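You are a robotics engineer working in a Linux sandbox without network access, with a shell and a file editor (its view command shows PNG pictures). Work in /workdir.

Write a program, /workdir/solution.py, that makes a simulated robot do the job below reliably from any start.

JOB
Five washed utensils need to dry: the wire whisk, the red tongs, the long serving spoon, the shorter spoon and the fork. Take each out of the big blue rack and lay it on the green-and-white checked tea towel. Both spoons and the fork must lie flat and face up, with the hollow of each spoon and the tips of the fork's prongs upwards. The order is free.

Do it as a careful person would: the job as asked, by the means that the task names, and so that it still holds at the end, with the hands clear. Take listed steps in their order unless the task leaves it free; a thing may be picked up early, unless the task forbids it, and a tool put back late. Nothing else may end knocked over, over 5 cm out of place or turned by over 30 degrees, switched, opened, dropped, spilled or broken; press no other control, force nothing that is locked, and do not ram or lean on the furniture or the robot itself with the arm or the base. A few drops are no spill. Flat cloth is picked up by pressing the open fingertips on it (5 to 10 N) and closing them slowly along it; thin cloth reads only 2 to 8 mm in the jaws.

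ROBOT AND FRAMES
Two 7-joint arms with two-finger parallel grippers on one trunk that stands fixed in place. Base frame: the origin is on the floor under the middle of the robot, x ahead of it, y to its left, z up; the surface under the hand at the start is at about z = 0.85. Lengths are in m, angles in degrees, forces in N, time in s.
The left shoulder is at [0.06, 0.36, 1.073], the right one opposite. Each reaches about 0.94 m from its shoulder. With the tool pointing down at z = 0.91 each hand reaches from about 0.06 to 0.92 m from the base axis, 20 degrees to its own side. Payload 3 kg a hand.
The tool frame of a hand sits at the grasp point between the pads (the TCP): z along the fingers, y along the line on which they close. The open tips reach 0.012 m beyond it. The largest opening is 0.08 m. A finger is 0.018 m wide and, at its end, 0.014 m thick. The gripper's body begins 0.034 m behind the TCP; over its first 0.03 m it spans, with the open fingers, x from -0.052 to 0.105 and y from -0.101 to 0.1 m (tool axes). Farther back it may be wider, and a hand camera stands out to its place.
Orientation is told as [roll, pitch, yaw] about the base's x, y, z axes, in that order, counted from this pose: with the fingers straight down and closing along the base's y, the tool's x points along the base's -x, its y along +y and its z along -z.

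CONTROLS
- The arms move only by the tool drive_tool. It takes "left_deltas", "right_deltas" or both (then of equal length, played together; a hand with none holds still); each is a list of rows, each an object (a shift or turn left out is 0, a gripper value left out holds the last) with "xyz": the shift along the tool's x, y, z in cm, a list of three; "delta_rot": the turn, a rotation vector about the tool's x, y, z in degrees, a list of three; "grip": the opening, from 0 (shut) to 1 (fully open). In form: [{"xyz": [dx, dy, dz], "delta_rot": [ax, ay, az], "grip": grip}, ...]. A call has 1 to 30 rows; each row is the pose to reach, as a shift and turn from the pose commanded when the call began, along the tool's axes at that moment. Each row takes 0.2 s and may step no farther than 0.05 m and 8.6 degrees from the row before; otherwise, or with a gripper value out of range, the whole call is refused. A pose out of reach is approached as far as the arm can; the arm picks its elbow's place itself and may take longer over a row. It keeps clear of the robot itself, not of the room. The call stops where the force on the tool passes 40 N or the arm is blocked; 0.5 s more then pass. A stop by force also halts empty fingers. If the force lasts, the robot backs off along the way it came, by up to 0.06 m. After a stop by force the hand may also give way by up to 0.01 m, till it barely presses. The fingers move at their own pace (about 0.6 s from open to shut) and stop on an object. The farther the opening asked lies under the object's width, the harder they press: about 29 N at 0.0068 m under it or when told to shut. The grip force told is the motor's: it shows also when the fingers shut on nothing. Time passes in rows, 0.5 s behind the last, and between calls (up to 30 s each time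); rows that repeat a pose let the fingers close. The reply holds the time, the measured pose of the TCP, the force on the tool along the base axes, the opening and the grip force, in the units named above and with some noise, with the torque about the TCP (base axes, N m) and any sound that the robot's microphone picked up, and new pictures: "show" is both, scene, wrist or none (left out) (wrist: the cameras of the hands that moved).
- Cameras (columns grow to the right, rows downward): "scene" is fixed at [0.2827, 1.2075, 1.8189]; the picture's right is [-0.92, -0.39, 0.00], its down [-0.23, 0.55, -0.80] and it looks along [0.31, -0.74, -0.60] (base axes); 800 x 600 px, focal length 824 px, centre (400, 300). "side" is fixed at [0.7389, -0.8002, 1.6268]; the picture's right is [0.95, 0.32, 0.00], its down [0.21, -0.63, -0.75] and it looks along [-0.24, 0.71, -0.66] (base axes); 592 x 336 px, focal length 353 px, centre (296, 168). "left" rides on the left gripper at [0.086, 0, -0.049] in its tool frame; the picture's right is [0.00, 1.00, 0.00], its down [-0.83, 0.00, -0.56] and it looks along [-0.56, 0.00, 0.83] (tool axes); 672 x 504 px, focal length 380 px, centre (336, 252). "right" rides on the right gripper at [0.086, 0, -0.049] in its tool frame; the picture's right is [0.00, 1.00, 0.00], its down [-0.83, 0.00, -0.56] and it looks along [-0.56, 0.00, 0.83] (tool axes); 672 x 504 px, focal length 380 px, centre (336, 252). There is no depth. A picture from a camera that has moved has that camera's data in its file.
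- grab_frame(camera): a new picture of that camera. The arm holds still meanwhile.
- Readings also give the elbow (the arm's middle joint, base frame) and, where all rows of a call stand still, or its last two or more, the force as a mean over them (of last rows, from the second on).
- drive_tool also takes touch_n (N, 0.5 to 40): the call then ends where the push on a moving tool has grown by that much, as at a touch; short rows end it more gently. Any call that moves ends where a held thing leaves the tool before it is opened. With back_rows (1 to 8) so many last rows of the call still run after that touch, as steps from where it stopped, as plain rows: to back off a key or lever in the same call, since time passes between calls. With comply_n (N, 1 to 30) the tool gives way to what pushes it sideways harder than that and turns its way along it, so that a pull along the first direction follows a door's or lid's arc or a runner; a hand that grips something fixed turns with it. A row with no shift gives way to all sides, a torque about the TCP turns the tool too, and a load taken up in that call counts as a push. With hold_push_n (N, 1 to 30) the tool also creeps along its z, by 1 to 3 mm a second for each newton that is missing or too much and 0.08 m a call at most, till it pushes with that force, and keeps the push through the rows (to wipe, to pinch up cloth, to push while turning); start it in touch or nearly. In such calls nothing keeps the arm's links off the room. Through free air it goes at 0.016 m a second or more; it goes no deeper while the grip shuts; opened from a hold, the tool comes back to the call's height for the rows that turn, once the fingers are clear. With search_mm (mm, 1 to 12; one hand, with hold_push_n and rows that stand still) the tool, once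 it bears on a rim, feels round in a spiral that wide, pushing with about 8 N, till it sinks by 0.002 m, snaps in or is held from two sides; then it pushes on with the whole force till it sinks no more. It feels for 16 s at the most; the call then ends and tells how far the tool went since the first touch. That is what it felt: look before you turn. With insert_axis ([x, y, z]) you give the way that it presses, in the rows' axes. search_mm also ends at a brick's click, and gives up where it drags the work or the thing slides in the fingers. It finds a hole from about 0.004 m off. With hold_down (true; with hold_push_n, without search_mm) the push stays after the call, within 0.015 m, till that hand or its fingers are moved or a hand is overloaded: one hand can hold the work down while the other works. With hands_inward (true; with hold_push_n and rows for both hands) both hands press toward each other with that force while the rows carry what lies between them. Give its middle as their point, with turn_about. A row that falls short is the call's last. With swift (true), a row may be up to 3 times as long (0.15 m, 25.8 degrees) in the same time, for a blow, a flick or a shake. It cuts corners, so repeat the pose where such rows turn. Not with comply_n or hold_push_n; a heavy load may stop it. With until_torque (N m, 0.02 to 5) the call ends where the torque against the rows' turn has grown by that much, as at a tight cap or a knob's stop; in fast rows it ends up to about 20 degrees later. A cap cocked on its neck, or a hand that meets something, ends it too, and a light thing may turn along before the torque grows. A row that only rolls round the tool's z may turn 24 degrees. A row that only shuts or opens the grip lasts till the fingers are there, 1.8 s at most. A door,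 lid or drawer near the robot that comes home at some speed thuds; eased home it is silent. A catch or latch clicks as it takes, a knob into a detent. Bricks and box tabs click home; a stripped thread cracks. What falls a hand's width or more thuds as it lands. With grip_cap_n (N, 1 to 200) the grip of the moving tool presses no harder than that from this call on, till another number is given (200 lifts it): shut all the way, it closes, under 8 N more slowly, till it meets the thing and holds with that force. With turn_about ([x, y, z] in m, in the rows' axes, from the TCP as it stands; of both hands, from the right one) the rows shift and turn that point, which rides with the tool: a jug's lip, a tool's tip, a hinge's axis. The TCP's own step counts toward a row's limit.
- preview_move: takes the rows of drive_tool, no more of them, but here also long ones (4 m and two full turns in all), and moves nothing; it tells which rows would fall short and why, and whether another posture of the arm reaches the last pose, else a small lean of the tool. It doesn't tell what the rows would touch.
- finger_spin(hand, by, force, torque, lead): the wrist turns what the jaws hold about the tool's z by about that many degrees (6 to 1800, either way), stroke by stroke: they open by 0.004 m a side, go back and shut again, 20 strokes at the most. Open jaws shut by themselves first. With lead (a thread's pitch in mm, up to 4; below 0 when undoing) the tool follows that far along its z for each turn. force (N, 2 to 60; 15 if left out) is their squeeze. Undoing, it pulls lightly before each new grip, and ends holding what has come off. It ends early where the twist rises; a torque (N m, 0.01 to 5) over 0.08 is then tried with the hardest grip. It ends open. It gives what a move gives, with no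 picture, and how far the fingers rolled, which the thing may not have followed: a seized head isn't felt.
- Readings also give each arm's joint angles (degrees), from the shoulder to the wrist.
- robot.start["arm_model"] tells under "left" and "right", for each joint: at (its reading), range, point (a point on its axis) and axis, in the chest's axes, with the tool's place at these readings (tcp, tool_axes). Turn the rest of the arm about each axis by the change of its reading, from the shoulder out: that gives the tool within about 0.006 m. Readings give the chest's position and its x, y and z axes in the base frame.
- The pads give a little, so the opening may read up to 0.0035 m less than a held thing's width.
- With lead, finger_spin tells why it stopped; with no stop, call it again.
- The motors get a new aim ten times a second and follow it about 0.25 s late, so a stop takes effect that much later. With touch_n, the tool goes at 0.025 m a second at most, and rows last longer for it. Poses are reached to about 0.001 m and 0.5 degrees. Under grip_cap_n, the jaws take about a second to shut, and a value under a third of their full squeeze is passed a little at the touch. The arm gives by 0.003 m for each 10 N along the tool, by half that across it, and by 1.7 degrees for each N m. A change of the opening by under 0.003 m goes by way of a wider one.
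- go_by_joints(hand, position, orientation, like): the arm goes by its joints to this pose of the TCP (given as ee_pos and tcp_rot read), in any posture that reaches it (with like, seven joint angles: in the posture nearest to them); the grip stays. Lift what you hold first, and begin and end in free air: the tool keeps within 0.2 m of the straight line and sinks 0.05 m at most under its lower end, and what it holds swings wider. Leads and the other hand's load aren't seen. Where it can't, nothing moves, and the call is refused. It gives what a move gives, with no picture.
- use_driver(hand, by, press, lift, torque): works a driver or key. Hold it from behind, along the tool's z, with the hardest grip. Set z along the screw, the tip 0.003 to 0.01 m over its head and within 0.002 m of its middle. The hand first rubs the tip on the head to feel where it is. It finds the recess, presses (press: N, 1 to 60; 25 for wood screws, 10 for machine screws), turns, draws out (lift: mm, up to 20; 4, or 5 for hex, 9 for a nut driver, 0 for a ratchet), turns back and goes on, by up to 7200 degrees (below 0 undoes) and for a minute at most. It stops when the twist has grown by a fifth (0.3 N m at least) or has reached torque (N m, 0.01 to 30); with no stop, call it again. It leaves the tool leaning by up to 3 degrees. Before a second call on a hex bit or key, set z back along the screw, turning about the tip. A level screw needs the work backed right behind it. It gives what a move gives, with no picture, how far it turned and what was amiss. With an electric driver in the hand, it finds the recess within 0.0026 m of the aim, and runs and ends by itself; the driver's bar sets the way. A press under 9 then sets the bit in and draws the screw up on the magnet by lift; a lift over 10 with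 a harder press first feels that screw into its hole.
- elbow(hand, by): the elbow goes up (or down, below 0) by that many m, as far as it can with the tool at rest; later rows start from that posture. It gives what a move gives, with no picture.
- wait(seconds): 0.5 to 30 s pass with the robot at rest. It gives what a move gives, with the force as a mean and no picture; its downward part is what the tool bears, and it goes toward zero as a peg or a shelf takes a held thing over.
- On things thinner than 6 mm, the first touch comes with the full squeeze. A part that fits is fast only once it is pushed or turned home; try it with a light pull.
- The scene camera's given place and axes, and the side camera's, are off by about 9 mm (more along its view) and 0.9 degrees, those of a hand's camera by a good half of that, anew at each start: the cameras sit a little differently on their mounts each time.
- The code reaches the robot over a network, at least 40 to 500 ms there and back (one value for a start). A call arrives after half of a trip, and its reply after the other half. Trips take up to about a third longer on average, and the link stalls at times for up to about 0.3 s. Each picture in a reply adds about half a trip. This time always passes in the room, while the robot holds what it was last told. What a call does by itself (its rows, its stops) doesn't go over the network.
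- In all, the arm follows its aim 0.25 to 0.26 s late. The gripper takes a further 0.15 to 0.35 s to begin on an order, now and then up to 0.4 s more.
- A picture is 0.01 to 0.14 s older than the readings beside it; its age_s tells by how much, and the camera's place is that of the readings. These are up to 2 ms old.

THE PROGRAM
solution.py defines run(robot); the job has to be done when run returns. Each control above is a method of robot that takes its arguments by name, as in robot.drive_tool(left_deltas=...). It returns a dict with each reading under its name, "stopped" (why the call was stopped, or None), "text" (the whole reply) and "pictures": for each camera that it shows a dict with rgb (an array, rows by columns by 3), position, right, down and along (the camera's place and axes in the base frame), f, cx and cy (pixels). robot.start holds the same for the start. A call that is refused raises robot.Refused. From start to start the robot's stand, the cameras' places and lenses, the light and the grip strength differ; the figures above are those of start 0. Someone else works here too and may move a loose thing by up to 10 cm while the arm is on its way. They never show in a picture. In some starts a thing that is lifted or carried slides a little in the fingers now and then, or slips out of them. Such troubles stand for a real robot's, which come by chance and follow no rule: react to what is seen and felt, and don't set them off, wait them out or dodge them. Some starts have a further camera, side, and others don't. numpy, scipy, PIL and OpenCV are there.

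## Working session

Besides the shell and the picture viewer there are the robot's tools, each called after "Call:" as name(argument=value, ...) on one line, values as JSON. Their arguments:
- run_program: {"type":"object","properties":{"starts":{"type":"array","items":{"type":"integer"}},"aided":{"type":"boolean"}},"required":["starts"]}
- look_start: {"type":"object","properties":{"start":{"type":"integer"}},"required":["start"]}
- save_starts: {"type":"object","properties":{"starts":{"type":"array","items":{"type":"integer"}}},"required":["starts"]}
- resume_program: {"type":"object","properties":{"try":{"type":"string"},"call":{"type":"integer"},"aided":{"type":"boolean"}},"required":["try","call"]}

Start 0 reads:
clock: 0.0
left_ee_pos: [0.5927, 0.3056, 1.2266]
left_tcp_rot: [0.0, 0.0, 0.0]
left_ft_force: [0.2, -0.3, 1.2]
left_wrist_torque: [0.01, 0.0, 0.04]
left_gripper_width: 0.0802
left_grip_force: 0.0
left_joint angles: [4.0, -4.7, 1.7, 101.1, 0.1, 83.6, 5.7]
left_elbow: [0.1172, 0.3543, 1.3953]
right_ee_pos: [0.5175, -0.2519, 1.2115]
right_tcp_rot: [0.0, 0.0, 0.0]
right_ft_force: [-0.4, -1.1, 0.2]
right_wrist_torque: [-0.02, 0.0, -0.01]
right_gripper_width: 0.0801
right_grip_force: 0.0
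right_joint angles: [7.0, -16.5, 5.4, 115.8, 1.6, 80.7, 12.0]
right_elbow: [0.0483, -0.3537, 1.3987]
chest position: [0.0, -0.0001, 1.0732]
chest axes: [[1.0, -0.0002, 0.0], [0.0002, 1.0, 0.0], [0.0, 0.0, 1.0]]
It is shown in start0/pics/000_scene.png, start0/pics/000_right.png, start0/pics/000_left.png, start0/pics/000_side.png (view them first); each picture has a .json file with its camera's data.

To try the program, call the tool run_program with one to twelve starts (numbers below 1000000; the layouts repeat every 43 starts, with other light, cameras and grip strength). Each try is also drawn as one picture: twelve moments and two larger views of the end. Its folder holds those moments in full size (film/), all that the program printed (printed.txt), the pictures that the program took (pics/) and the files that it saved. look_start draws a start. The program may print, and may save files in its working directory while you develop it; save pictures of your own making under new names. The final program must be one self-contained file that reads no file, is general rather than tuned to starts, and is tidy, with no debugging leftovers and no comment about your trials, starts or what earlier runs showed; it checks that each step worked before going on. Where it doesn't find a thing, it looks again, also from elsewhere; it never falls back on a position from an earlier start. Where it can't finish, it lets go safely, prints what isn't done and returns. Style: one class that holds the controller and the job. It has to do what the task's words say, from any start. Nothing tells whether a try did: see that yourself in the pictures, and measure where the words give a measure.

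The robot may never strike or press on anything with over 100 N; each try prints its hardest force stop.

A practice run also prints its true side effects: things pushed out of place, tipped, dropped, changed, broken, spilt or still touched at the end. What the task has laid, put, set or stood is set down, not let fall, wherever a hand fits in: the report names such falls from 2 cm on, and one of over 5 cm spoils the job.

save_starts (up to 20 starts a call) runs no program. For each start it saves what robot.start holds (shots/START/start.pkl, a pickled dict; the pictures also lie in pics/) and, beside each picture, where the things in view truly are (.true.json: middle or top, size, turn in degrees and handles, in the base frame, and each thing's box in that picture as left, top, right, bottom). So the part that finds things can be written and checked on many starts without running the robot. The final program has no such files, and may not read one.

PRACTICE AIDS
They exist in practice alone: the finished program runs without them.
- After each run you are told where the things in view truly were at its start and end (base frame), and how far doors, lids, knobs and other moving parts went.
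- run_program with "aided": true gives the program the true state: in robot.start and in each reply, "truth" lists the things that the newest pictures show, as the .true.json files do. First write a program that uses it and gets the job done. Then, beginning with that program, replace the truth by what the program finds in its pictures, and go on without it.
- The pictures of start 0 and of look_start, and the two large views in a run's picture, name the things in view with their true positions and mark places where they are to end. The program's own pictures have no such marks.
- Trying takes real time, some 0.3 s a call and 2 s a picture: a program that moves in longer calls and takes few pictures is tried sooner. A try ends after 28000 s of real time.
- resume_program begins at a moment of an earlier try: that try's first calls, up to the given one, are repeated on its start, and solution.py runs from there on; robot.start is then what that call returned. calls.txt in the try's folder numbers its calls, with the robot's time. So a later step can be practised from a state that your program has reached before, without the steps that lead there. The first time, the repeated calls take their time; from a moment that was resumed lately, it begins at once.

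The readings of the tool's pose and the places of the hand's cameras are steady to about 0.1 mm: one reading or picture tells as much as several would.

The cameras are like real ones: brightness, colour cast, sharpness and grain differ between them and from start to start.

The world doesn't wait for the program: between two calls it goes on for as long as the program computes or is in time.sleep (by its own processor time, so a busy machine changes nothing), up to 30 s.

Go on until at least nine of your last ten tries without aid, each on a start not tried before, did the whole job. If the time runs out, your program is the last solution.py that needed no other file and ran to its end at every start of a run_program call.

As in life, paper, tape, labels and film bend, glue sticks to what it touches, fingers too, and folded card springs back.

```bash
cd /workdir; ls -laR . | head -50; cat start0/pics/*.json; nproc; python3 -c "import cv2, scipy, numpy; print(cv2.__version__, scipy.__version__, numpy.__version__)"; pip list 2>/dev/null
```

```text
.:
total 16
drwxr-xr-x  4 agent agent 4096 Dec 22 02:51 .
drwxr-xr-x 22 root  root  4096 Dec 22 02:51 ..
drwxr-xr-x  2 agent agent 4096 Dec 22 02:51 pics
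drwxr-xr-x  3 agent agent 4096 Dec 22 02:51 start0

./pics:
total 8
drwxr-xr-x 2 agent agent 4096 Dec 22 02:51 .
drwxr-xr-x 4 agent agent 4096 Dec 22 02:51 ..

./start0:
total 12
drwxr-xr-x 3 agent agent 4096 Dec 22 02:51 .
drwxr-xr-x 4 agent agent 4096 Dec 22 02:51 ..
drwxr-xr-x 2 agent agent 4096 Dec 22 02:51 pics

./start0/pics:
total 1948
drwxr-xr-x 2 agent agent   4096 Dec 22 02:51 .
drwxr-xr-x 3 agent agent   4096 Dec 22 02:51 ..
-rw-r--r-- 1 agent agent    196 Jan  1  1970 000_left.json
-rw-r--r-- 1 agent agent 439886 Jan  1  1970 000_left.png
-rw-r--r-- 1 agent agent    194 Jan  1  1970 000_right.json
-rw-r--r-- 1 agent agent 544305 Jan  1  1970 000_right.png
-rw-r--r-- 1 agent agent    198 Jan  1  1970 000_scene.json
-rw-r--r-- 1 agent agent 659900 Jan  1  1970 000_scene.png
-rw-r--r-- 1 agent agent    197 Jan  1  1970 000_side.json
-rw-r--r-- 1 agent agent 319246 Jan  1  1970 000_side.png
{"position": [0.5071, 0.3055, 1.2772], "right": [-0.0008, 1.0, 0.0013], "down": [0.8269, -0.0001, 0.5623], "along": [0.5623, 0.0015, -0.8269], "f": 380.3, "cx": 336.0, "cy": 252.0, "age_s": 0.049}{"position": [0.432, -0.2512, 1.2607], "right": [-0.0009, 1.0, 0.0015], "down": [0.827, -0.0001, 0.5621], "along": [0.5621, 0.0017, -0.827], "f": 380.3, "cx": 336.0, "cy": 252.0, "age_s": 0.027}{"position": [0.2827, 1.2075, 1.8189], "right": [-0.9203, -0.3913, 0.0], "down": [-0.2334, 0.5488, -0.8027], "along": [0.3141, -0.7387, -0.5964], "f": 824.2, "cx": 400.0, "cy": 300.0, "age_s": 0.02}{"position": [0.7389, -0.8002, 1.6268], "right": [0.9479, 0.3185, 0.0], "down": [0.2114, -0.6291, -0.748], "along": [-0.2382, 0.7091, -0.6637], "f": 353.0, "cx": 296.0, "cy": 168.0, "age_s": 0.045}2
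4.12.0 1.16.1 2.3.5
```

View /workdir/start0/pics/000_scene.png

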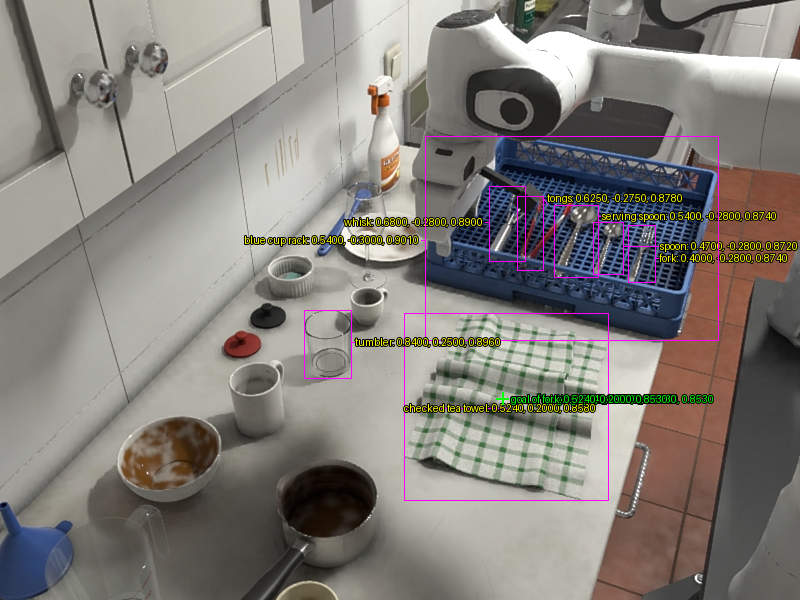

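View /workdir/start0/pics/000_right.png

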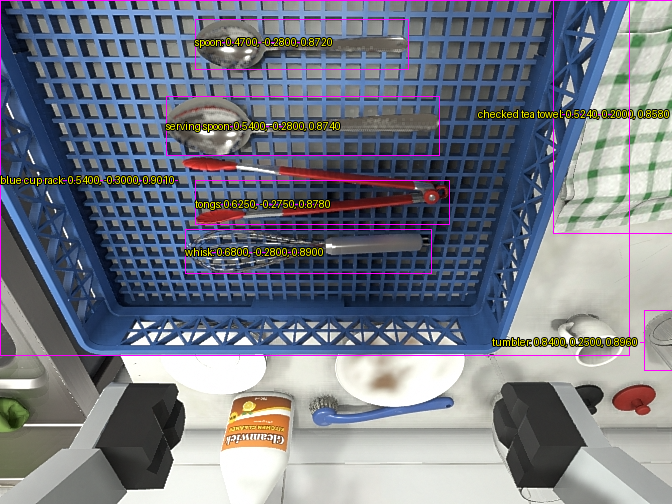

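View /workdir/start0/pics/000_left.png

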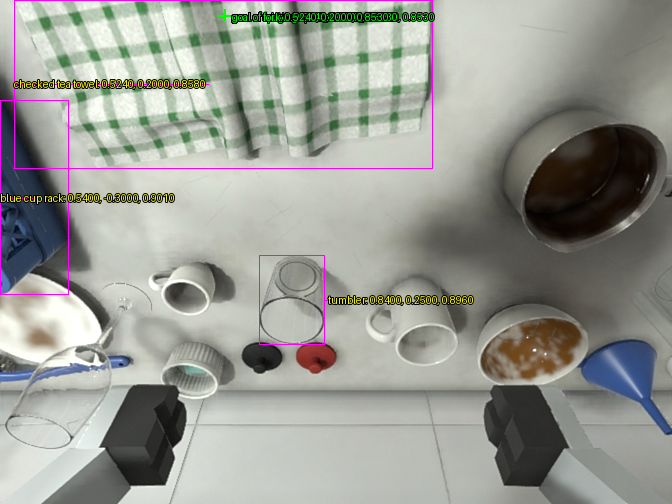

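View /workdir/start0/pics/000_side.png

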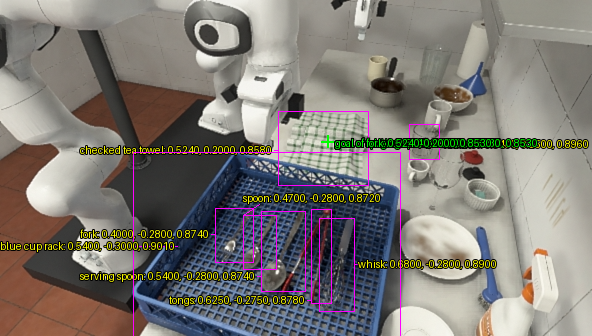

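Call:
save_starts(starts=[0,1,2,3,4,5,6,7,8,9,10,11,12,13,14,15,16,17,18,19])

```text
shots/0: start.pkl, pics/000_scene.true.json, pics/000_right.true.json, pics/000_left.true.json, pics/000_side.true.json
shots/1: start.pkl, pics/000_scene.true.json, pics/000_right.true.json, pics/000_left.true.json, pics/000_side.true.json
shots/2: start.pkl, pics/000_scene.true.json, pics/000_right.true.json, pics/000_left.true.json, pics/000_side.true.json
shots/3: start.pkl, pics/000_scene.true.json, pics/000_right.true.json, pics/000_left.true.json, pics/000_side.true.json
shots/4: start.pkl, pics/000_scene.true.json, pics/000_right.true.json, pics/000_left.true.json, pics/000_side.true.json
shots/5: start.pkl, pics/000_scene.true.json, pics/000_right.true.json, pics/000_left.true.json, pics/000_side.true.json
shots/6: start.pkl, pics/000_scene.true.json, pics/000_right.true.json, pics/000_left.true.json, pics/000_side.true.json
shots/7: start.pkl, pics/000_scene.true.json, pics/000_right.true.json, pics/000_left.true.json, pics/000_side.true.json
shots/8: start.pkl, pics/000_scene.true.json, pics/000_right.true.json, pics/000_left.true.json, pics/000_side.true.json
shots/9: start.pkl, pics/000_scene.true.json, pics/000_right.true.json, pics/000_left.true.json, pics/000_side.true.json
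shots/10: start.pkl, pics/000_scene.true.json, pics/000_right.true.json, pics/000_left.true.json, pics/000_side.true.json
shots/11: start.pkl, pics/000_scene.true.json, pics/000_right.true.json, pics/000_left.true.json, pics/000_side.true.json
shots/12: start.pkl, pics/000_scene.true.json, pics/000_right.true.json, pics/000_left.true.json, pics/000_side.true.json
shots/13: start.pkl, pics/000_scene.true.json, pics/000_right.true.json, pics/000_left.true.json, pics/000_side.true.json
shots/14: start.pkl, pics/000_scene.true.json, pics/000_right.true.json, pics/000_left.true.json, pics/000_side.true.json
shots/15: start.pkl, pics/000_scene.true.json, pics/000_right.true.json, pics/000_left.true.json, pics/000_side.true.json
shots/16: start.pkl, pics/000_scene.true.json, pics/000_right.true.json, pics/000_left.true.json, pics/000_side.true.json
shots/17: start.pkl, pics/000_scene.true.json, pics/000_right.true.json, pics/000_left.true.json, pics/000_side.true.json
shots/18: start.pkl, pics/000_scene.true.json, pics/000_right.true.json, pics/000_left.true.json, pics/000_side.true.json
shots/19: start.pkl, pics/000_scene.true.json, pics/000_right.true.json, pics/000_left.true.json, pics/000_side.true.json
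```

```bash
cd /workdir; ls shots/0 shots/0/pics; cat shots/0/pics/000_scene.true.json; echo; python3 -c "
import pickle
d=pickle.load(open('shots/0/start.pkl','rb'))
for k,v in d.items():
    if k=='pictures':
        for c,p in v.items(): print(c,{a:(b if a!='rgb' else b.shape) for a,b in p.items()})
    else: print(k,':',v)
"
```

```text
shots/0:
pics
start.pkl

shots/0/pics:
000_left.json
000_left.png
000_left.true.json
000_right.json
000_right.png
000_right.true.json
000_scene.json
000_scene.png
000_scene.true.json
000_side.json
000_side.png
000_side.true.json
{"time_s": 0.0, "things": [{"name": "whisk", "centre": [0.68, -0.28, 0.89], "size": [0.289, 0.056, 0.053], "yaw": -90.0, "tilt": 0, "foot_top_z": [0.863, 0.916], "handles": [[0.678, -0.2, 0.877]], "box": [489, 186, 525, 261]}, {"name": "checked tea towel", "centre": [0.524, 0.2, 0.858], "corners": [[0.679, 0.022, 0.851], [0.635, 0.399, 0.851], [0.361, 0.373, 0.851], [0.403, 0.001, 0.853]], "top_z": 0.888, "box": [404, 313, 608, 500]}, {"name": "tongs", "centre": [0.625, -0.275, 0.878], "size": [0.269, 0.045, 0.03], "yaw": -90.0, "tilt": 0, "foot_top_z": [0.863, 0.893], "handles": [[0.61, -0.243, 0.878]], "box": [517, 196, 543, 270]}, {"name": "serving spoon", "centre": [0.54, -0.28, 0.874], "size": [0.268, 0.057, 0.021], "yaw": -90.0, "tilt": 0, "foot_top_z": [0.863, 0.884], "handles": [[0.54, -0.243, 0.873]], "box": [554, 205, 598, 277]}, {"name": "spoon", "centre": [0.47, -0.28, 0.872], "size": [0.189, 0.039, 0.018], "yaw": -90.0, "tilt": 0, "foot_top_z": [0.863, 0.881], "handles": [[0.47, -0.254, 0.871]], "box": [593, 222, 623, 274]}, {"name": "fork", "centre": [0.4, -0.28, 0.874], "size": [0.195, 0.025, 0.022], "yaw": -90.0, "tilt": 0, "foot_top_z": [0.863, 0.885], "handles": [[0.4, -0.253, 0.87]], "box":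 [628, 225, 655, 282]}, {"name": "blue cup rack", "centre": [0.54, -0.3, 0.901], "size": [0.5, 0.5, 0.102], "yaw": -90.0, "tilt": 0, "foot_top_z": [0.85, 0.952], "handles": [[0.54, -0.056, 0.944], [0.54, -0.544, 0.944], [0.296, -0.3, 0.944]], "box": [425, 136, 718, 340]}, {"name": "tumbler", "centre": [0.84, 0.25, 0.896], "size": [0.08, 0.078, 0.092], "yaw": -90.0, "tilt": 0, "foot_top_z": [0.85, 0.942], "box": [304, 310, 351, 378]}]}
stopped : None
text : clock: 0.0
left_ee_pos: [0.5927, 0.3056, 1.2266]
left_tcp_rot: [0.0, 0.0, 0.0]
left_ft_force: [0.2, -0.3, 1.2]
left_wrist_torque: [0.01, 0.0, 0.04]
left_gripper_width: 0.0802
left_grip_force: 0.0
left_joint angles: [4.0, -4.7, 1.7, 101.1, 0.1, 83.6, 5.7]
left_elbow: [0.1172, 0.3543, 1.3953]
right_ee_pos: [0.5175, -0.2519, 1.2115]
right_tcp_rot: [0.0, 0.0, 0.0]
right_ft_force: [-0.4, -1.1, 0.2]
right_wrist_torque: [-0.02, 0.0, -0.01]
right_gripper_width: 0.0801
right_grip_force: 0.0
right_joint angles: [7.0, -16.5, 5.4, 115.8, 1.6, 80.7, 12.0]
right_elbow: [0.0483, -0.3537, 1.3987]
chest position: [0.0, -0.0001, 1.0732]
chest axes: [[1.0, -0.0002, 0.0], [0.0002, 1.0, 0.0], [0.0, 0.0, 1.0]]
clock : 0.0
left_ee_pos : [0.5927, 0.3056, 1.2266]
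left_tcp_rot : [0.0, 0.0, 0.0]
left_ft_force : [0.2, -0.3, 1.2]
left_wrist_torque : [0.01, 0.0, 0.04]
left_gripper_width : 0.0802
left_grip_force : 0.0
left_joint angles : [4.0, -4.7, 1.7, 101.1, 0.1, 83.6, 5.7]
left_elbow : [0.1172, 0.3543, 1.3953]
right_ee_pos : [0.5175, -0.2519, 1.2115]
right_tcp_rot : [0.0, 0.0, 0.0]
right_ft_force : [-0.4, -1.1, 0.2]
right_wrist_torque : [-0.02, 0.0, -0.01]
right_gripper_width : 0.0801
right_grip_force : 0.0
right_joint angles : [7.0, -16.5, 5.4, 115.8, 1.6, 80.7, 12.0]
right_elbow : [0.0483, -0.3537, 1.3987]
chest position : [0.0, -0.0001, 1.0732]
chest axes : [[1.0, -0.0002, 0.0], [0.0002, 1.0, 0.0], [0.0, 0.0, 1.0]]
scene {'position': array([0.2827, 1.2075, 1.8189]), 'right': array([-0.9203, -0.3913,  0.    ]), 'down': array([-0.2334,  0.5488, -0.8027]), 'along': array([ 0.3141, -0.7387, -0.5964]), 'f': 824.2, 'cx': 400.0, 'cy': 300.0, 'age_s': 0.02, 'rgb': (600, 800, 3)}
right {'position': array([ 0.432 , -0.2512,  1.2607]), 'right': array([-9.0e-04,  1.0e+00,  1.5e-03]), 'down': array([ 8.270e-01, -1.000e-04,  5.621e-01]), 'along': array([ 0.5621,  0.0017, -0.827 ]), 'f': 380.3, 'cx': 336.0, 'cy': 252.0, 'age_s': 0.027, 'rgb': (504, 672, 3)}
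left {'position': array([0.5071, 0.3055, 1.2772]), 'right': array([-8.0e-04,  1.0e+00,  1.3e-03]), 'down': array([ 8.269e-01, -1.000e-04,  5.623e-01]), 'along': array([ 0.5623,  0.0015, -0.8269]), 'f': 380.3, 'cx': 336.0, 'cy': 252.0, 'age_s': 0.049, 'rgb': (504, 672, 3)}
side {'position': array([ 0.7389, -0.8002,  1.6268]), 'right': array([0.9479, 0.3185, 0.    ]), 'down': array([ 0.2114, -0.6291, -0.748 ]), 'along': array([-0.2382,  0.7091, -0.6637]), 'f': 353.0, 'cx': 296.0, 'cy': 168.0, 'age_s': 0.045, 'rgb': (336, 592, 3)}
arm_model : {'left': {'at': [4.02, -4.65, 1.71, 101.06, 0.14, 83.59, 5.7], 'range': [[-164.0, 164.0], [-99.0, 99.0], [-164.0, 164.0], [6.0, 174.0], [-164.0, 164.0], [-33.0, 179.0], [-209.0, 119.0]], 'point': [[0.06, 0.36, 0.0], [0.06, 0.36, 0.0], [0.0344, 0.3618, 0.315], [0.1163, 0.3536, 0.3216], [0.5051, 0.3145, 0.3608], [0.5051, 0.3145, 0.3608], [0.5927, 0.3058, 0.2538]], 'axis': [[0.0, 0.0, -1.0], [0.07, 0.9975, 0.0], [0.0809, -0.0057, -0.9967], [0.0997, 0.995, 0.0024], [-0.9888, 0.0989, 0.1116], [0.0995, 0.995, 0.0], [0.0, 0.0, 1.0]], 'slides': [False, False, False, False, False, False, False], 'tcp': [0.5927, 0.3058, 0.1538], 'tool_axes': [[-1.0, 0.0002, 0.0], [0.0002, 1.0, 0.0], [0.0, 0.0, -1.0]]}, 'right': {'at': [7.04, -16.51, 5.41, 115.77, 1.56, 80.67, 11.98], 'range': [[-164.0, 164.0], [-99.0, 99.0], [-164.0, 164.0], [6.0, 174.0], [-164.0, 164.0], [-33.0, 179.0], [-209.0, 119.0]], 'point': [[0.06, -0.36, 0.0], [0.06, -0.36, 0.0], [-0.0291, -0.371, 0.303], [0.048, -0.3536, 0.3263], [0.4313, -0.27, 0.3455], [0.4313, -0.27, 0.3455], [0.5174, -0.2518, 0.2385]], 'axis': [[0.0, 0.0, 1.0], [-0.1225, 0.9925, 0.0], [-0.2821, -0.0348, 0.9588], [-0.2117, 0.977, -0.0268], [0.9653, 0.2048, -0.1621], [-0.2075, 0.9782, 0.0], [0.0, 0.0, -1.0]], 'slides':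 [False, False, False, False, False, False, False], 'tcp': [0.5174, -0.2518, 0.1385], 'tool_axes': [[-1.0, 0.0001, 0.0], [0.0001, 1.0, 0.0], [0.0, 0.0, -1.0]]}}
```

Call:
save_starts(starts=[20,21,22,23,24,25,26,27,28,29,30,31,32,33,34,35,36,37,38,39])

```text
shots/20: start.pkl, pics/000_scene.true.json, pics/000_right.true.json, pics/000_left.true.json, pics/000_side.true.json
shots/21: start.pkl, pics/000_scene.true.json, pics/000_right.true.json, pics/000_left.true.json, pics/000_side.true.json
shots/22: start.pkl, pics/000_scene.true.json, pics/000_right.true.json, pics/000_left.true.json, pics/000_side.true.json
shots/23: start.pkl, pics/000_scene.true.json, pics/000_right.true.json, pics/000_left.true.json, pics/000_side.true.json
shots/24: start.pkl, pics/000_scene.true.json, pics/000_right.true.json, pics/000_left.true.json, pics/000_side.true.json
shots/25: start.pkl, pics/000_scene.true.json, pics/000_right.true.json, pics/000_left.true.json, pics/000_side.true.json
shots/26: start.pkl, pics/000_scene.true.json, pics/000_right.true.json, pics/000_left.true.json, pics/000_side.true.json
shots/27: start.pkl, pics/000_scene.true.json, pics/000_right.true.json, pics/000_left.true.json, pics/000_side.true.json
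shots/28: start.pkl, pics/000_scene.true.json, pics/000_right.true.json, pics/000_left.true.json, pics/000_side.true.json
shots/29: start.pkl, pics/000_scene.true.json, pics/000_right.true.json, pics/000_left.true.json, pics/000_side.true.json
shots/30: start.pkl, pics/000_scene.true.json, pics/000_right.true.json, pics/000_left.true.json, pics/000_side.true.json
shots/31: start.pkl, pics/000_scene.true.json, pics/000_right.true.json, pics/000_left.true.json, pics/000_side.true.json
shots/32: start.pkl, pics/000_scene.true.json, pics/000_right.true.json, pics/000_left.true.json, pics/000_side.true.json
shots/33: start.pkl, pics/000_scene.true.json, pics/000_right.true.json, pics/000_left.true.json, pics/000_side.true.json
shots/34: start.pkl, pics/000_scene.true.json, pics/000_right.true.json, pics/000_left.true.json, pics/000_side.true.json
shots/35: start.pkl, pics/000_scene.true.json, pics/000_right.true.json, pics/000_left.true.json, pics/000_side.true.json
shots/36: start.pkl, pics/000_scene.true.json, pics/000_right.true.json, pics/000_left.true.json, pics/000_side.true.json
shots/37: start.pkl, pics/000_scene.true.json, pics/000_right.true.json, pics/000_left.true.json, pics/000_side.true.json
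shots/38: start.pkl, pics/000_scene.true.json, pics/000_right.true.json, pics/000_left.true.json, pics/000_side.true.json
shots/39: start.pkl, pics/000_scene.true.json, pics/000_right.true.json, pics/000_left.true.json, pics/000_side.true.json
```

Call:
save_starts(starts=[40,41,42,43,44,45])

```text
shots/40: start.pkl, pics/000_scene.true.json, pics/000_right.true.json, pics/000_left.true.json, pics/000_side.true.json
shots/41: start.pkl, pics/000_scene.true.json, pics/000_right.true.json, pics/000_left.true.json, pics/000_side.true.json
shots/42: start.pkl, pics/000_scene.true.json, pics/000_right.true.json, pics/000_left.true.json, pics/000_side.true.json
shots/43: start.pkl, pics/000_scene.true.json, pics/000_right.true.json, pics/000_left.true.json, pics/000_side.true.json
shots/44: start.pkl, pics/000_scene.true.json, pics/000_right.true.json, pics/000_left.true.json, pics/000_side.true.json
shots/45: start.pkl, pics/000_scene.true.json, pics/000_right.true.json, pics/000_left.true.json, pics/000_side.true.json
```

```bash
cd /workdir; mkdir -p dev; cat > dev/summ.py <<'E'
import json,glob,pickle,numpy as np,sys
for s in range(46):
    T={}
    for f in glob.glob(f'shots/{s}/pics/*.true.json'):
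        for t in json.load(open(f))['things']: T[t['name']]=t
    d=pickle.load(open(f'shots/{s}/start.pkl','rb'))
    o=f"{s:2d} {'S' if 'side' in d['pictures'] else '-'} "
    for n in ['blue cup rack','fork','spoon','serving spoon','tongs','whisk']:
        t=T.get(n)
        if t: o+=f"{n[:4]} {t['centre'][0]:.2f},{t['centre'][1]:.2f},{t['yaw']:.0f},{t['tilt']} | "
        else: o+=n+' none | '
    t=T['checked tea towel']; o+=f"tw {t['centre'][:2]} {t['top_z']} z0={T['blue cup rack']['foot_top_z'][0]}"
    print(o)
E
python3 dev/summ.py
```

```text
 0 S blue 0.54,-0.30,-90,0 | fork 0.40,-0.28,-90,0 | spoo 0.47,-0.28,-90,0 | serv 0.54,-0.28,-90,0 | tong 0.62,-0.28,-90,0 | whis 0.68,-0.28,-90,0 | tw [0.524, 0.2] 0.888 z0=0.85
 1 S blue 0.49,-0.50,-90,0 | fork 0.35,-0.48,-90,0 | spoo 0.42,-0.48,-90,0 | serv 0.49,-0.48,-90,0 | tong 0.57,-0.47,-90,0 | whis 0.63,-0.48,-90,0 | tw [0.474, 0.0] 0.888 z0=0.85
 2 S blue 0.49,-0.45,-90,0 | fork 0.35,-0.43,-90,0 | spoo 0.42,-0.43,-90,0 | serv 0.49,-0.43,-90,0 | tong 0.57,-0.42,-90,0 | whis 0.63,-0.43,-90,0 | tw [0.474, 0.05] 0.888 z0=0.85
 3 S blue 0.54,-0.30,-90,0 | fork 0.40,-0.28,-90,0 | spoo 0.47,-0.28,-90,0 | serv 0.54,-0.28,-90,0 | tong 0.62,-0.28,-90,0 | whis 0.68,-0.28,-90,0 | tw [0.524, 0.2] 0.888 z0=0.85
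 4 S blue 0.49,-0.50,-90,0 | fork 0.35,-0.48,-90,0 | spoo 0.42,-0.48,-90,0 | serv 0.49,-0.48,-90,0 | tong 0.57,-0.47,-90,0 | whis 0.63,-0.48,-90,0 | tw [0.474, 0.0] 0.888 z0=0.85
 5 S blue 0.49,-0.45,-90,0 | fork 0.35,-0.43,-90,0 | spoo 0.42,-0.43,-90,0 | serv 0.49,-0.43,-90,0 | tong 0.57,-0.42,-90,0 | whis 0.63,-0.43,-90,0 | tw [0.474, 0.05] 0.888 z0=0.85
 6 S blue 0.54,-0.30,-90,0 | fork 0.40,-0.28,-90,0 | spoo 0.47,-0.28,-90,0 | serv 0.54,-0.28,-90,0 | tong 0.62,-0.28,-90,0 | whis 0.68,-0.28,-90,0 | tw [0.524, 0.2] 0.888 z0=0.85
 7 S blue 0.49,-0.50,-90,0 | fork 0.35,-0.48,-90,0 | spoo 0.42,-0.48,-90,0 | serv 0.49,-0.48,-90,0 | tong 0.57,-0.47,-90,0 | whis 0.63,-0.48,-90,0 | tw [0.474, 0.0] 0.888 z0=0.85
 8 S blue 0.49,-0.45,-90,0 | fork 0.35,-0.43,-90,0 | spoo 0.42,-0.43,-90,0 | serv 0.49,-0.43,-90,0 | tong 0.57,-0.42,-90,0 | whis 0.63,-0.43,-90,0 | tw [0.474, 0.05] 0.888 z0=0.85
 9 S blue 0.54,-0.30,-90,0 | fork 0.40,-0.28,-90,0 | spoo 0.47,-0.28,-90,0 | serv 0.54,-0.28,-90,0 | tong 0.62,-0.28,-90,0 | whis 0.68,-0.28,-90,0 | tw [0.524, 0.2] 0.888 z0=0.85
10 S blue 0.49,-0.50,-90,0 | fork 0.35,-0.48,-90,0 | spoo 0.42,-0.48,-90,0 | serv 0.49,-0.48,-90,0 | tong 0.57,-0.47,-90,0 | whis 0.63,-0.48,-90,0 | tw [0.474, 0.0] 0.888 z0=0.85
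11 S blue 0.49,-0.35,-90,0 | fork 0.35,-0.33,-90,0 | spoo 0.42,-0.33,-90,0 | serv 0.49,-0.33,-90,0 | tong 0.57,-0.33,-90,0 | whis 0.63,-0.33,-90,0 | tw [0.474, 0.15] 0.888 z0=0.85
12 S blue 0.54,-0.30,-90,0 | fork 0.40,-0.28,-90,0 | spoo 0.47,-0.28,-90,0 | serv 0.54,-0.28,-90,0 | tong 0.62,-0.28,-90,0 | whis 0.68,-0.28,-90,0 | tw [0.524, 0.2] 0.888 z0=0.85
13 S blue 0.49,-0.50,-90,0 | fork 0.35,-0.48,-90,0 | spoo 0.42,-0.48,-90,0 | serv 0.49,-0.48,-90,0 | tong 0.57,-0.47,-90,0 | whis 0.63,-0.48,-90,0 | tw [0.474, 0.0] 0.888 z0=0.85
14 S blue 0.49,-0.45,-90,0 | fork 0.35,-0.43,-90,0 | spoo 0.42,-0.43,-90,0 | serv 0.49,-0.43,-90,0 | tong 0.57,-0.42,-90,0 | whis 0.63,-0.43,-90,0 | tw [0.474, 0.05] 0.888 z0=0.85
15 S blue 0.54,-0.30,-90,0 | fork 0.40,-0.28,-90,0 | spoo 0.47,-0.28,-90,0 | serv 0.54,-0.28,-90,0 | tong 0.62,-0.28,-90,0 | whis 0.68,-0.28,-90,0 | tw [0.524, 0.2] 0.888 z0=0.85
16 S blue 0.49,-0.50,-90,0 | fork 0.35,-0.48,-90,0 | spoo 0.42,-0.48,-90,0 | serv 0.49,-0.48,-90,0 | tong 0.57,-0.47,-90,0 | whis 0.63,-0.48,-90,0 | tw [0.474, 0.0] 0.888 z0=0.85
17 S blue 0.49,-0.45,-90,0 | fork 0.35,-0.43,-90,0 | spoo 0.42,-0.43,-90,0 | serv 0.49,-0.43,-90,0 | tong 0.57,-0.42,-90,0 | whis 0.63,-0.43,-90,0 | tw [0.474, 0.05] 0.888 z0=0.85
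18 S blue 0.54,-0.30,-90,0 | fork 0.40,-0.28,-90,0 | spoo 0.47,-0.28,-90,0 | serv 0.54,-0.28,-90,0 | tong 0.62,-0.28,-90,0 | whis 0.68,-0.28,-90,0 | tw [0.524, 0.2] 0.888 z0=0.85
19 S blue 0.49,-0.50,-90,0 | fork 0.35,-0.48,-90,0 | spoo 0.42,-0.48,-90,0 | serv 0.49,-0.48,-90,0 | tong 0.57,-0.47,-90,0 | whis 0.63,-0.48,-90,0 | tw [0.474, 0.0] 0.888 z0=0.85
20 S blue 0.49,-0.45,-90,0 | fork 0.35,-0.43,-90,0 | spoo 0.42,-0.43,-90,0 | serv 0.49,-0.43,-90,0 | tong 0.57,-0.42,-90,0 | whis 0.63,-0.43,-90,0 | tw [0.474, 0.05] 0.888 z0=0.85
21 S blue 0.54,-0.30,-90,0 | fork 0.40,-0.28,-90,0 | spoo 0.47,-0.28,-90,0 | serv 0.54,-0.28,-90,0 | tong 0.62,-0.28,-90,0 | whis 0.68,-0.28,-90,0 | tw [0.524, 0.2] 0.888 z0=0.85
22 S blue 0.49,-0.50,-90,0 | fork 0.35,-0.48,-90,0 | spoo 0.42,-0.48,-90,0 | serv 0.49,-0.48,-90,0 | tong 0.57,-0.47,-90,0 | whis 0.63,-0.48,-90,0 | tw [0.474, 0.0] 0.888 z0=0.85
23 S blue 0.49,-0.45,-90,0 | fork 0.35,-0.43,-90,0 | spoo 0.42,-0.43,-90,0 | serv 0.49,-0.43,-90,0 | tong 0.57,-0.42,-90,0 | whis 0.63,-0.43,-90,0 | tw [0.474, 0.05] 0.888 z0=0.85
24 S blue 0.49,-0.50,-90,0 | fork 0.35,-0.48,-90,0 | spoo 0.42,-0.48,-90,0 | serv 0.49,-0.48,-90,0 | tong 0.57,-0.47,-90,0 | whis 0.63,-0.48,-90,0 | tw [0.474, 0.0] 0.888 z0=0.85
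25 S blue 0.49,-0.45,-90,0 | fork 0.35,-0.43,-90,0 | spoo 0.42,-0.43,-90,0 | serv 0.49,-0.43,-90,0 | tong 0.57,-0.42,-90,0 | whis 0.63,-0.43,-90,0 | tw [0.474, 0.05] 0.888 z0=0.85
26 S blue 0.44,-0.50,-90,0 | fork 0.30,-0.48,-90,0 | spoo 0.37,-0.48,-90,0 | serv 0.44,-0.48,-90,0 | tong 0.53,-0.47,-90,0 | whis 0.58,-0.48,-90,0 | tw [0.424, 0.0] 0.888 z0=0.85
27 S blue 0.44,-0.50,-90,0 | fork 0.30,-0.48,-90,0 | spoo 0.37,-0.48,-90,0 | serv 0.44,-0.48,-90,0 | tong 0.53,-0.47,-90,0 | whis 0.58,-0.48,-90,0 | tw [0.424, 0.0] 0.888 z0=0.85
28 S blue 0.49,-0.45,-90,0 | fork 0.35,-0.43,-90,0 | spoo 0.42,-0.43,-90,0 | serv 0.49,-0.43,-90,0 | tong 0.57,-0.42,-90,0 | whis 0.63,-0.43,-90,0 | tw [0.474, 0.05] 0.888 z0=0.85
29 S blue 0.49,-0.45,-90,0 | fork 0.35,-0.43,-90,0 | spoo 0.42,-0.43,-90,0 | serv 0.49,-0.43,-90,0 | tong 0.57,-0.42,-90,0 | whis 0.63,-0.43,-90,0 | tw [0.474, 0.05] 0.888 z0=0.85
30 S blue 0.49,-0.35,-90,0 | fork 0.35,-0.33,-90,0 | spoo 0.42,-0.33,-90,0 | serv 0.49,-0.33,-90,0 | tong 0.57,-0.33,-90,0 | whis 0.63,-0.33,-90,0 | tw [0.474, 0.15] 0.888 z0=0.85
31 S blue 0.49,-0.35,-90,0 | fork 0.35,-0.33,-90,0 | spoo 0.42,-0.33,-90,0 | serv 0.49,-0.33,-90,0 | tong 0.57,-0.33,-90,0 | whis 0.63,-0.33,-90,0 | tw [0.474, 0.15] 0.888 z0=0.85
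32 S blue 0.49,-0.45,-90,0 | fork 0.35,-0.43,-90,0 | spoo 0.42,-0.43,-90,0 | serv 0.49,-0.43,-90,0 | tong 0.57,-0.42,-90,0 | whis 0.63,-0.43,-90,0 | tw [0.474, 0.05] 0.888 z0=0.85
33 S blue 0.49,-0.45,-90,0 | fork 0.35,-0.43,-90,0 | spoo 0.42,-0.43,-90,0 | serv 0.49,-0.43,-90,0 | tong 0.57,-0.42,-90,0 | whis 0.63,-0.43,-90,0 | tw [0.474, 0.05] 0.888 z0=0.85
34 S blue 0.49,-0.45,-90,0 | fork 0.35,-0.43,-90,0 | spoo 0.42,-0.43,-90,0 | serv 0.49,-0.43,-90,0 | tong 0.57,-0.42,-90,0 | whis 0.63,-0.43,-90,0 | tw [0.474, 0.05] 0.888 z0=0.85
35 S blue 0.49,-0.45,-90,0 | fork 0.35,-0.43,-90,0 | spoo 0.42,-0.43,-90,0 | serv 0.49,-0.43,-90,0 | tong 0.57,-0.42,-90,0 | whis 0.63,-0.43,-90,0 | tw [0.474, 0.05] 0.888 z0=0.85
36 S blue 0.49,-0.45,-90,0 | fork 0.35,-0.43,-90,0 | spoo 0.42,-0.43,-90,0 | serv 0.49,-0.43,-90,0 | tong 0.57,-0.42,-90,0 | whis 0.63,-0.43,-90,0 | tw [0.474, 0.05] 0.888 z0=0.85
37 S blue 0.49,-0.45,-90,0 | fork 0.35,-0.43,-90,0 | spoo 0.42,-0.43,-90,0 | serv 0.49,-0.43,-90,0 | tong 0.57,-0.42,-90,0 | whis 0.63,-0.43,-90,0 | tw [0.474, 0.05] 0.888 z0=0.85
38 S blue 0.49,-0.45,-90,0 | fork 0.35,-0.43,-90,0 | spoo 0.42,-0.43,-90,0 | serv 0.49,-0.43,-90,0 | tong 0.57,-0.42,-90,0 | whis 0.63,-0.43,-90,0 | tw [0.474, 0.05] 0.888 z0=0.85
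39 S blue 0.44,-0.50,-90,0 | fork 0.30,-0.48,-90,0 | spoo 0.37,-0.48,-90,0 | serv 0.44,-0.48,-90,0 | tong 0.53,-0.47,-90,0 | whis 0.58,-0.48,-90,0 | tw [0.424, 0.0] 0.888 z0=0.85
40 S blue 0.49,-0.45,-90,0 | fork 0.35,-0.43,-90,0 | spoo 0.42,-0.43,-90,0 | serv 0.49,-0.43,-90,0 | tong 0.57,-0.42,-90,0 | whis 0.63,-0.43,-90,0 | tw [0.474, 0.05] 0.888 z0=0.85
41 S blue 0.49,-0.45,-90,0 | fork 0.35,-0.43,-90,0 | spoo 0.42,-0.43,-90,0 | serv 0.49,-0.43,-90,0 | tong 0.57,-0.42,-90,0 | whis 0.63,-0.43,-90,0 | tw [0.474, 0.05] 0.888 z0=0.85
42 S blue 0.49,-0.45,-90,0 | fork 0.35,-0.43,-90,0 | spoo 0.42,-0.43,-90,0 | serv 0.49,-0.43,-90,0 | tong 0.57,-0.42,-90,0 | whis 0.63,-0.43,-90,0 | tw [0.474, 0.05] 0.888 z0=0.85
43 S blue 0.54,-0.30,-90,0 | fork 0.40,-0.28,-90,0 | spoo 0.47,-0.28,-90,0 | serv 0.54,-0.28,-90,0 | tong 0.62,-0.28,-90,0 | whis 0.68,-0.28,-90,0 | tw [0.524, 0.2] 0.888 z0=0.85
44 S blue 0.49,-0.50,-90,0 | fork 0.35,-0.48,-90,0 | spoo 0.42,-0.48,-90,0 | serv 0.49,-0.48,-90,0 | tong 0.57,-0.47,-90,0 | whis 0.63,-0.48,-90,0 | tw [0.474, 0.0] 0.888 z0=0.85
45 S blue 0.49,-0.45,-90,0 | fork 0.35,-0.43,-90,0 | spoo 0.42,-0.43,-90,0 | serv 0.49,-0.43,-90,0 | tong 0.57,-0.42,-90,0 | whis 0.63,-0.43,-90,0 | tw [0.474, 0.05] 0.888 z0=0.85
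```

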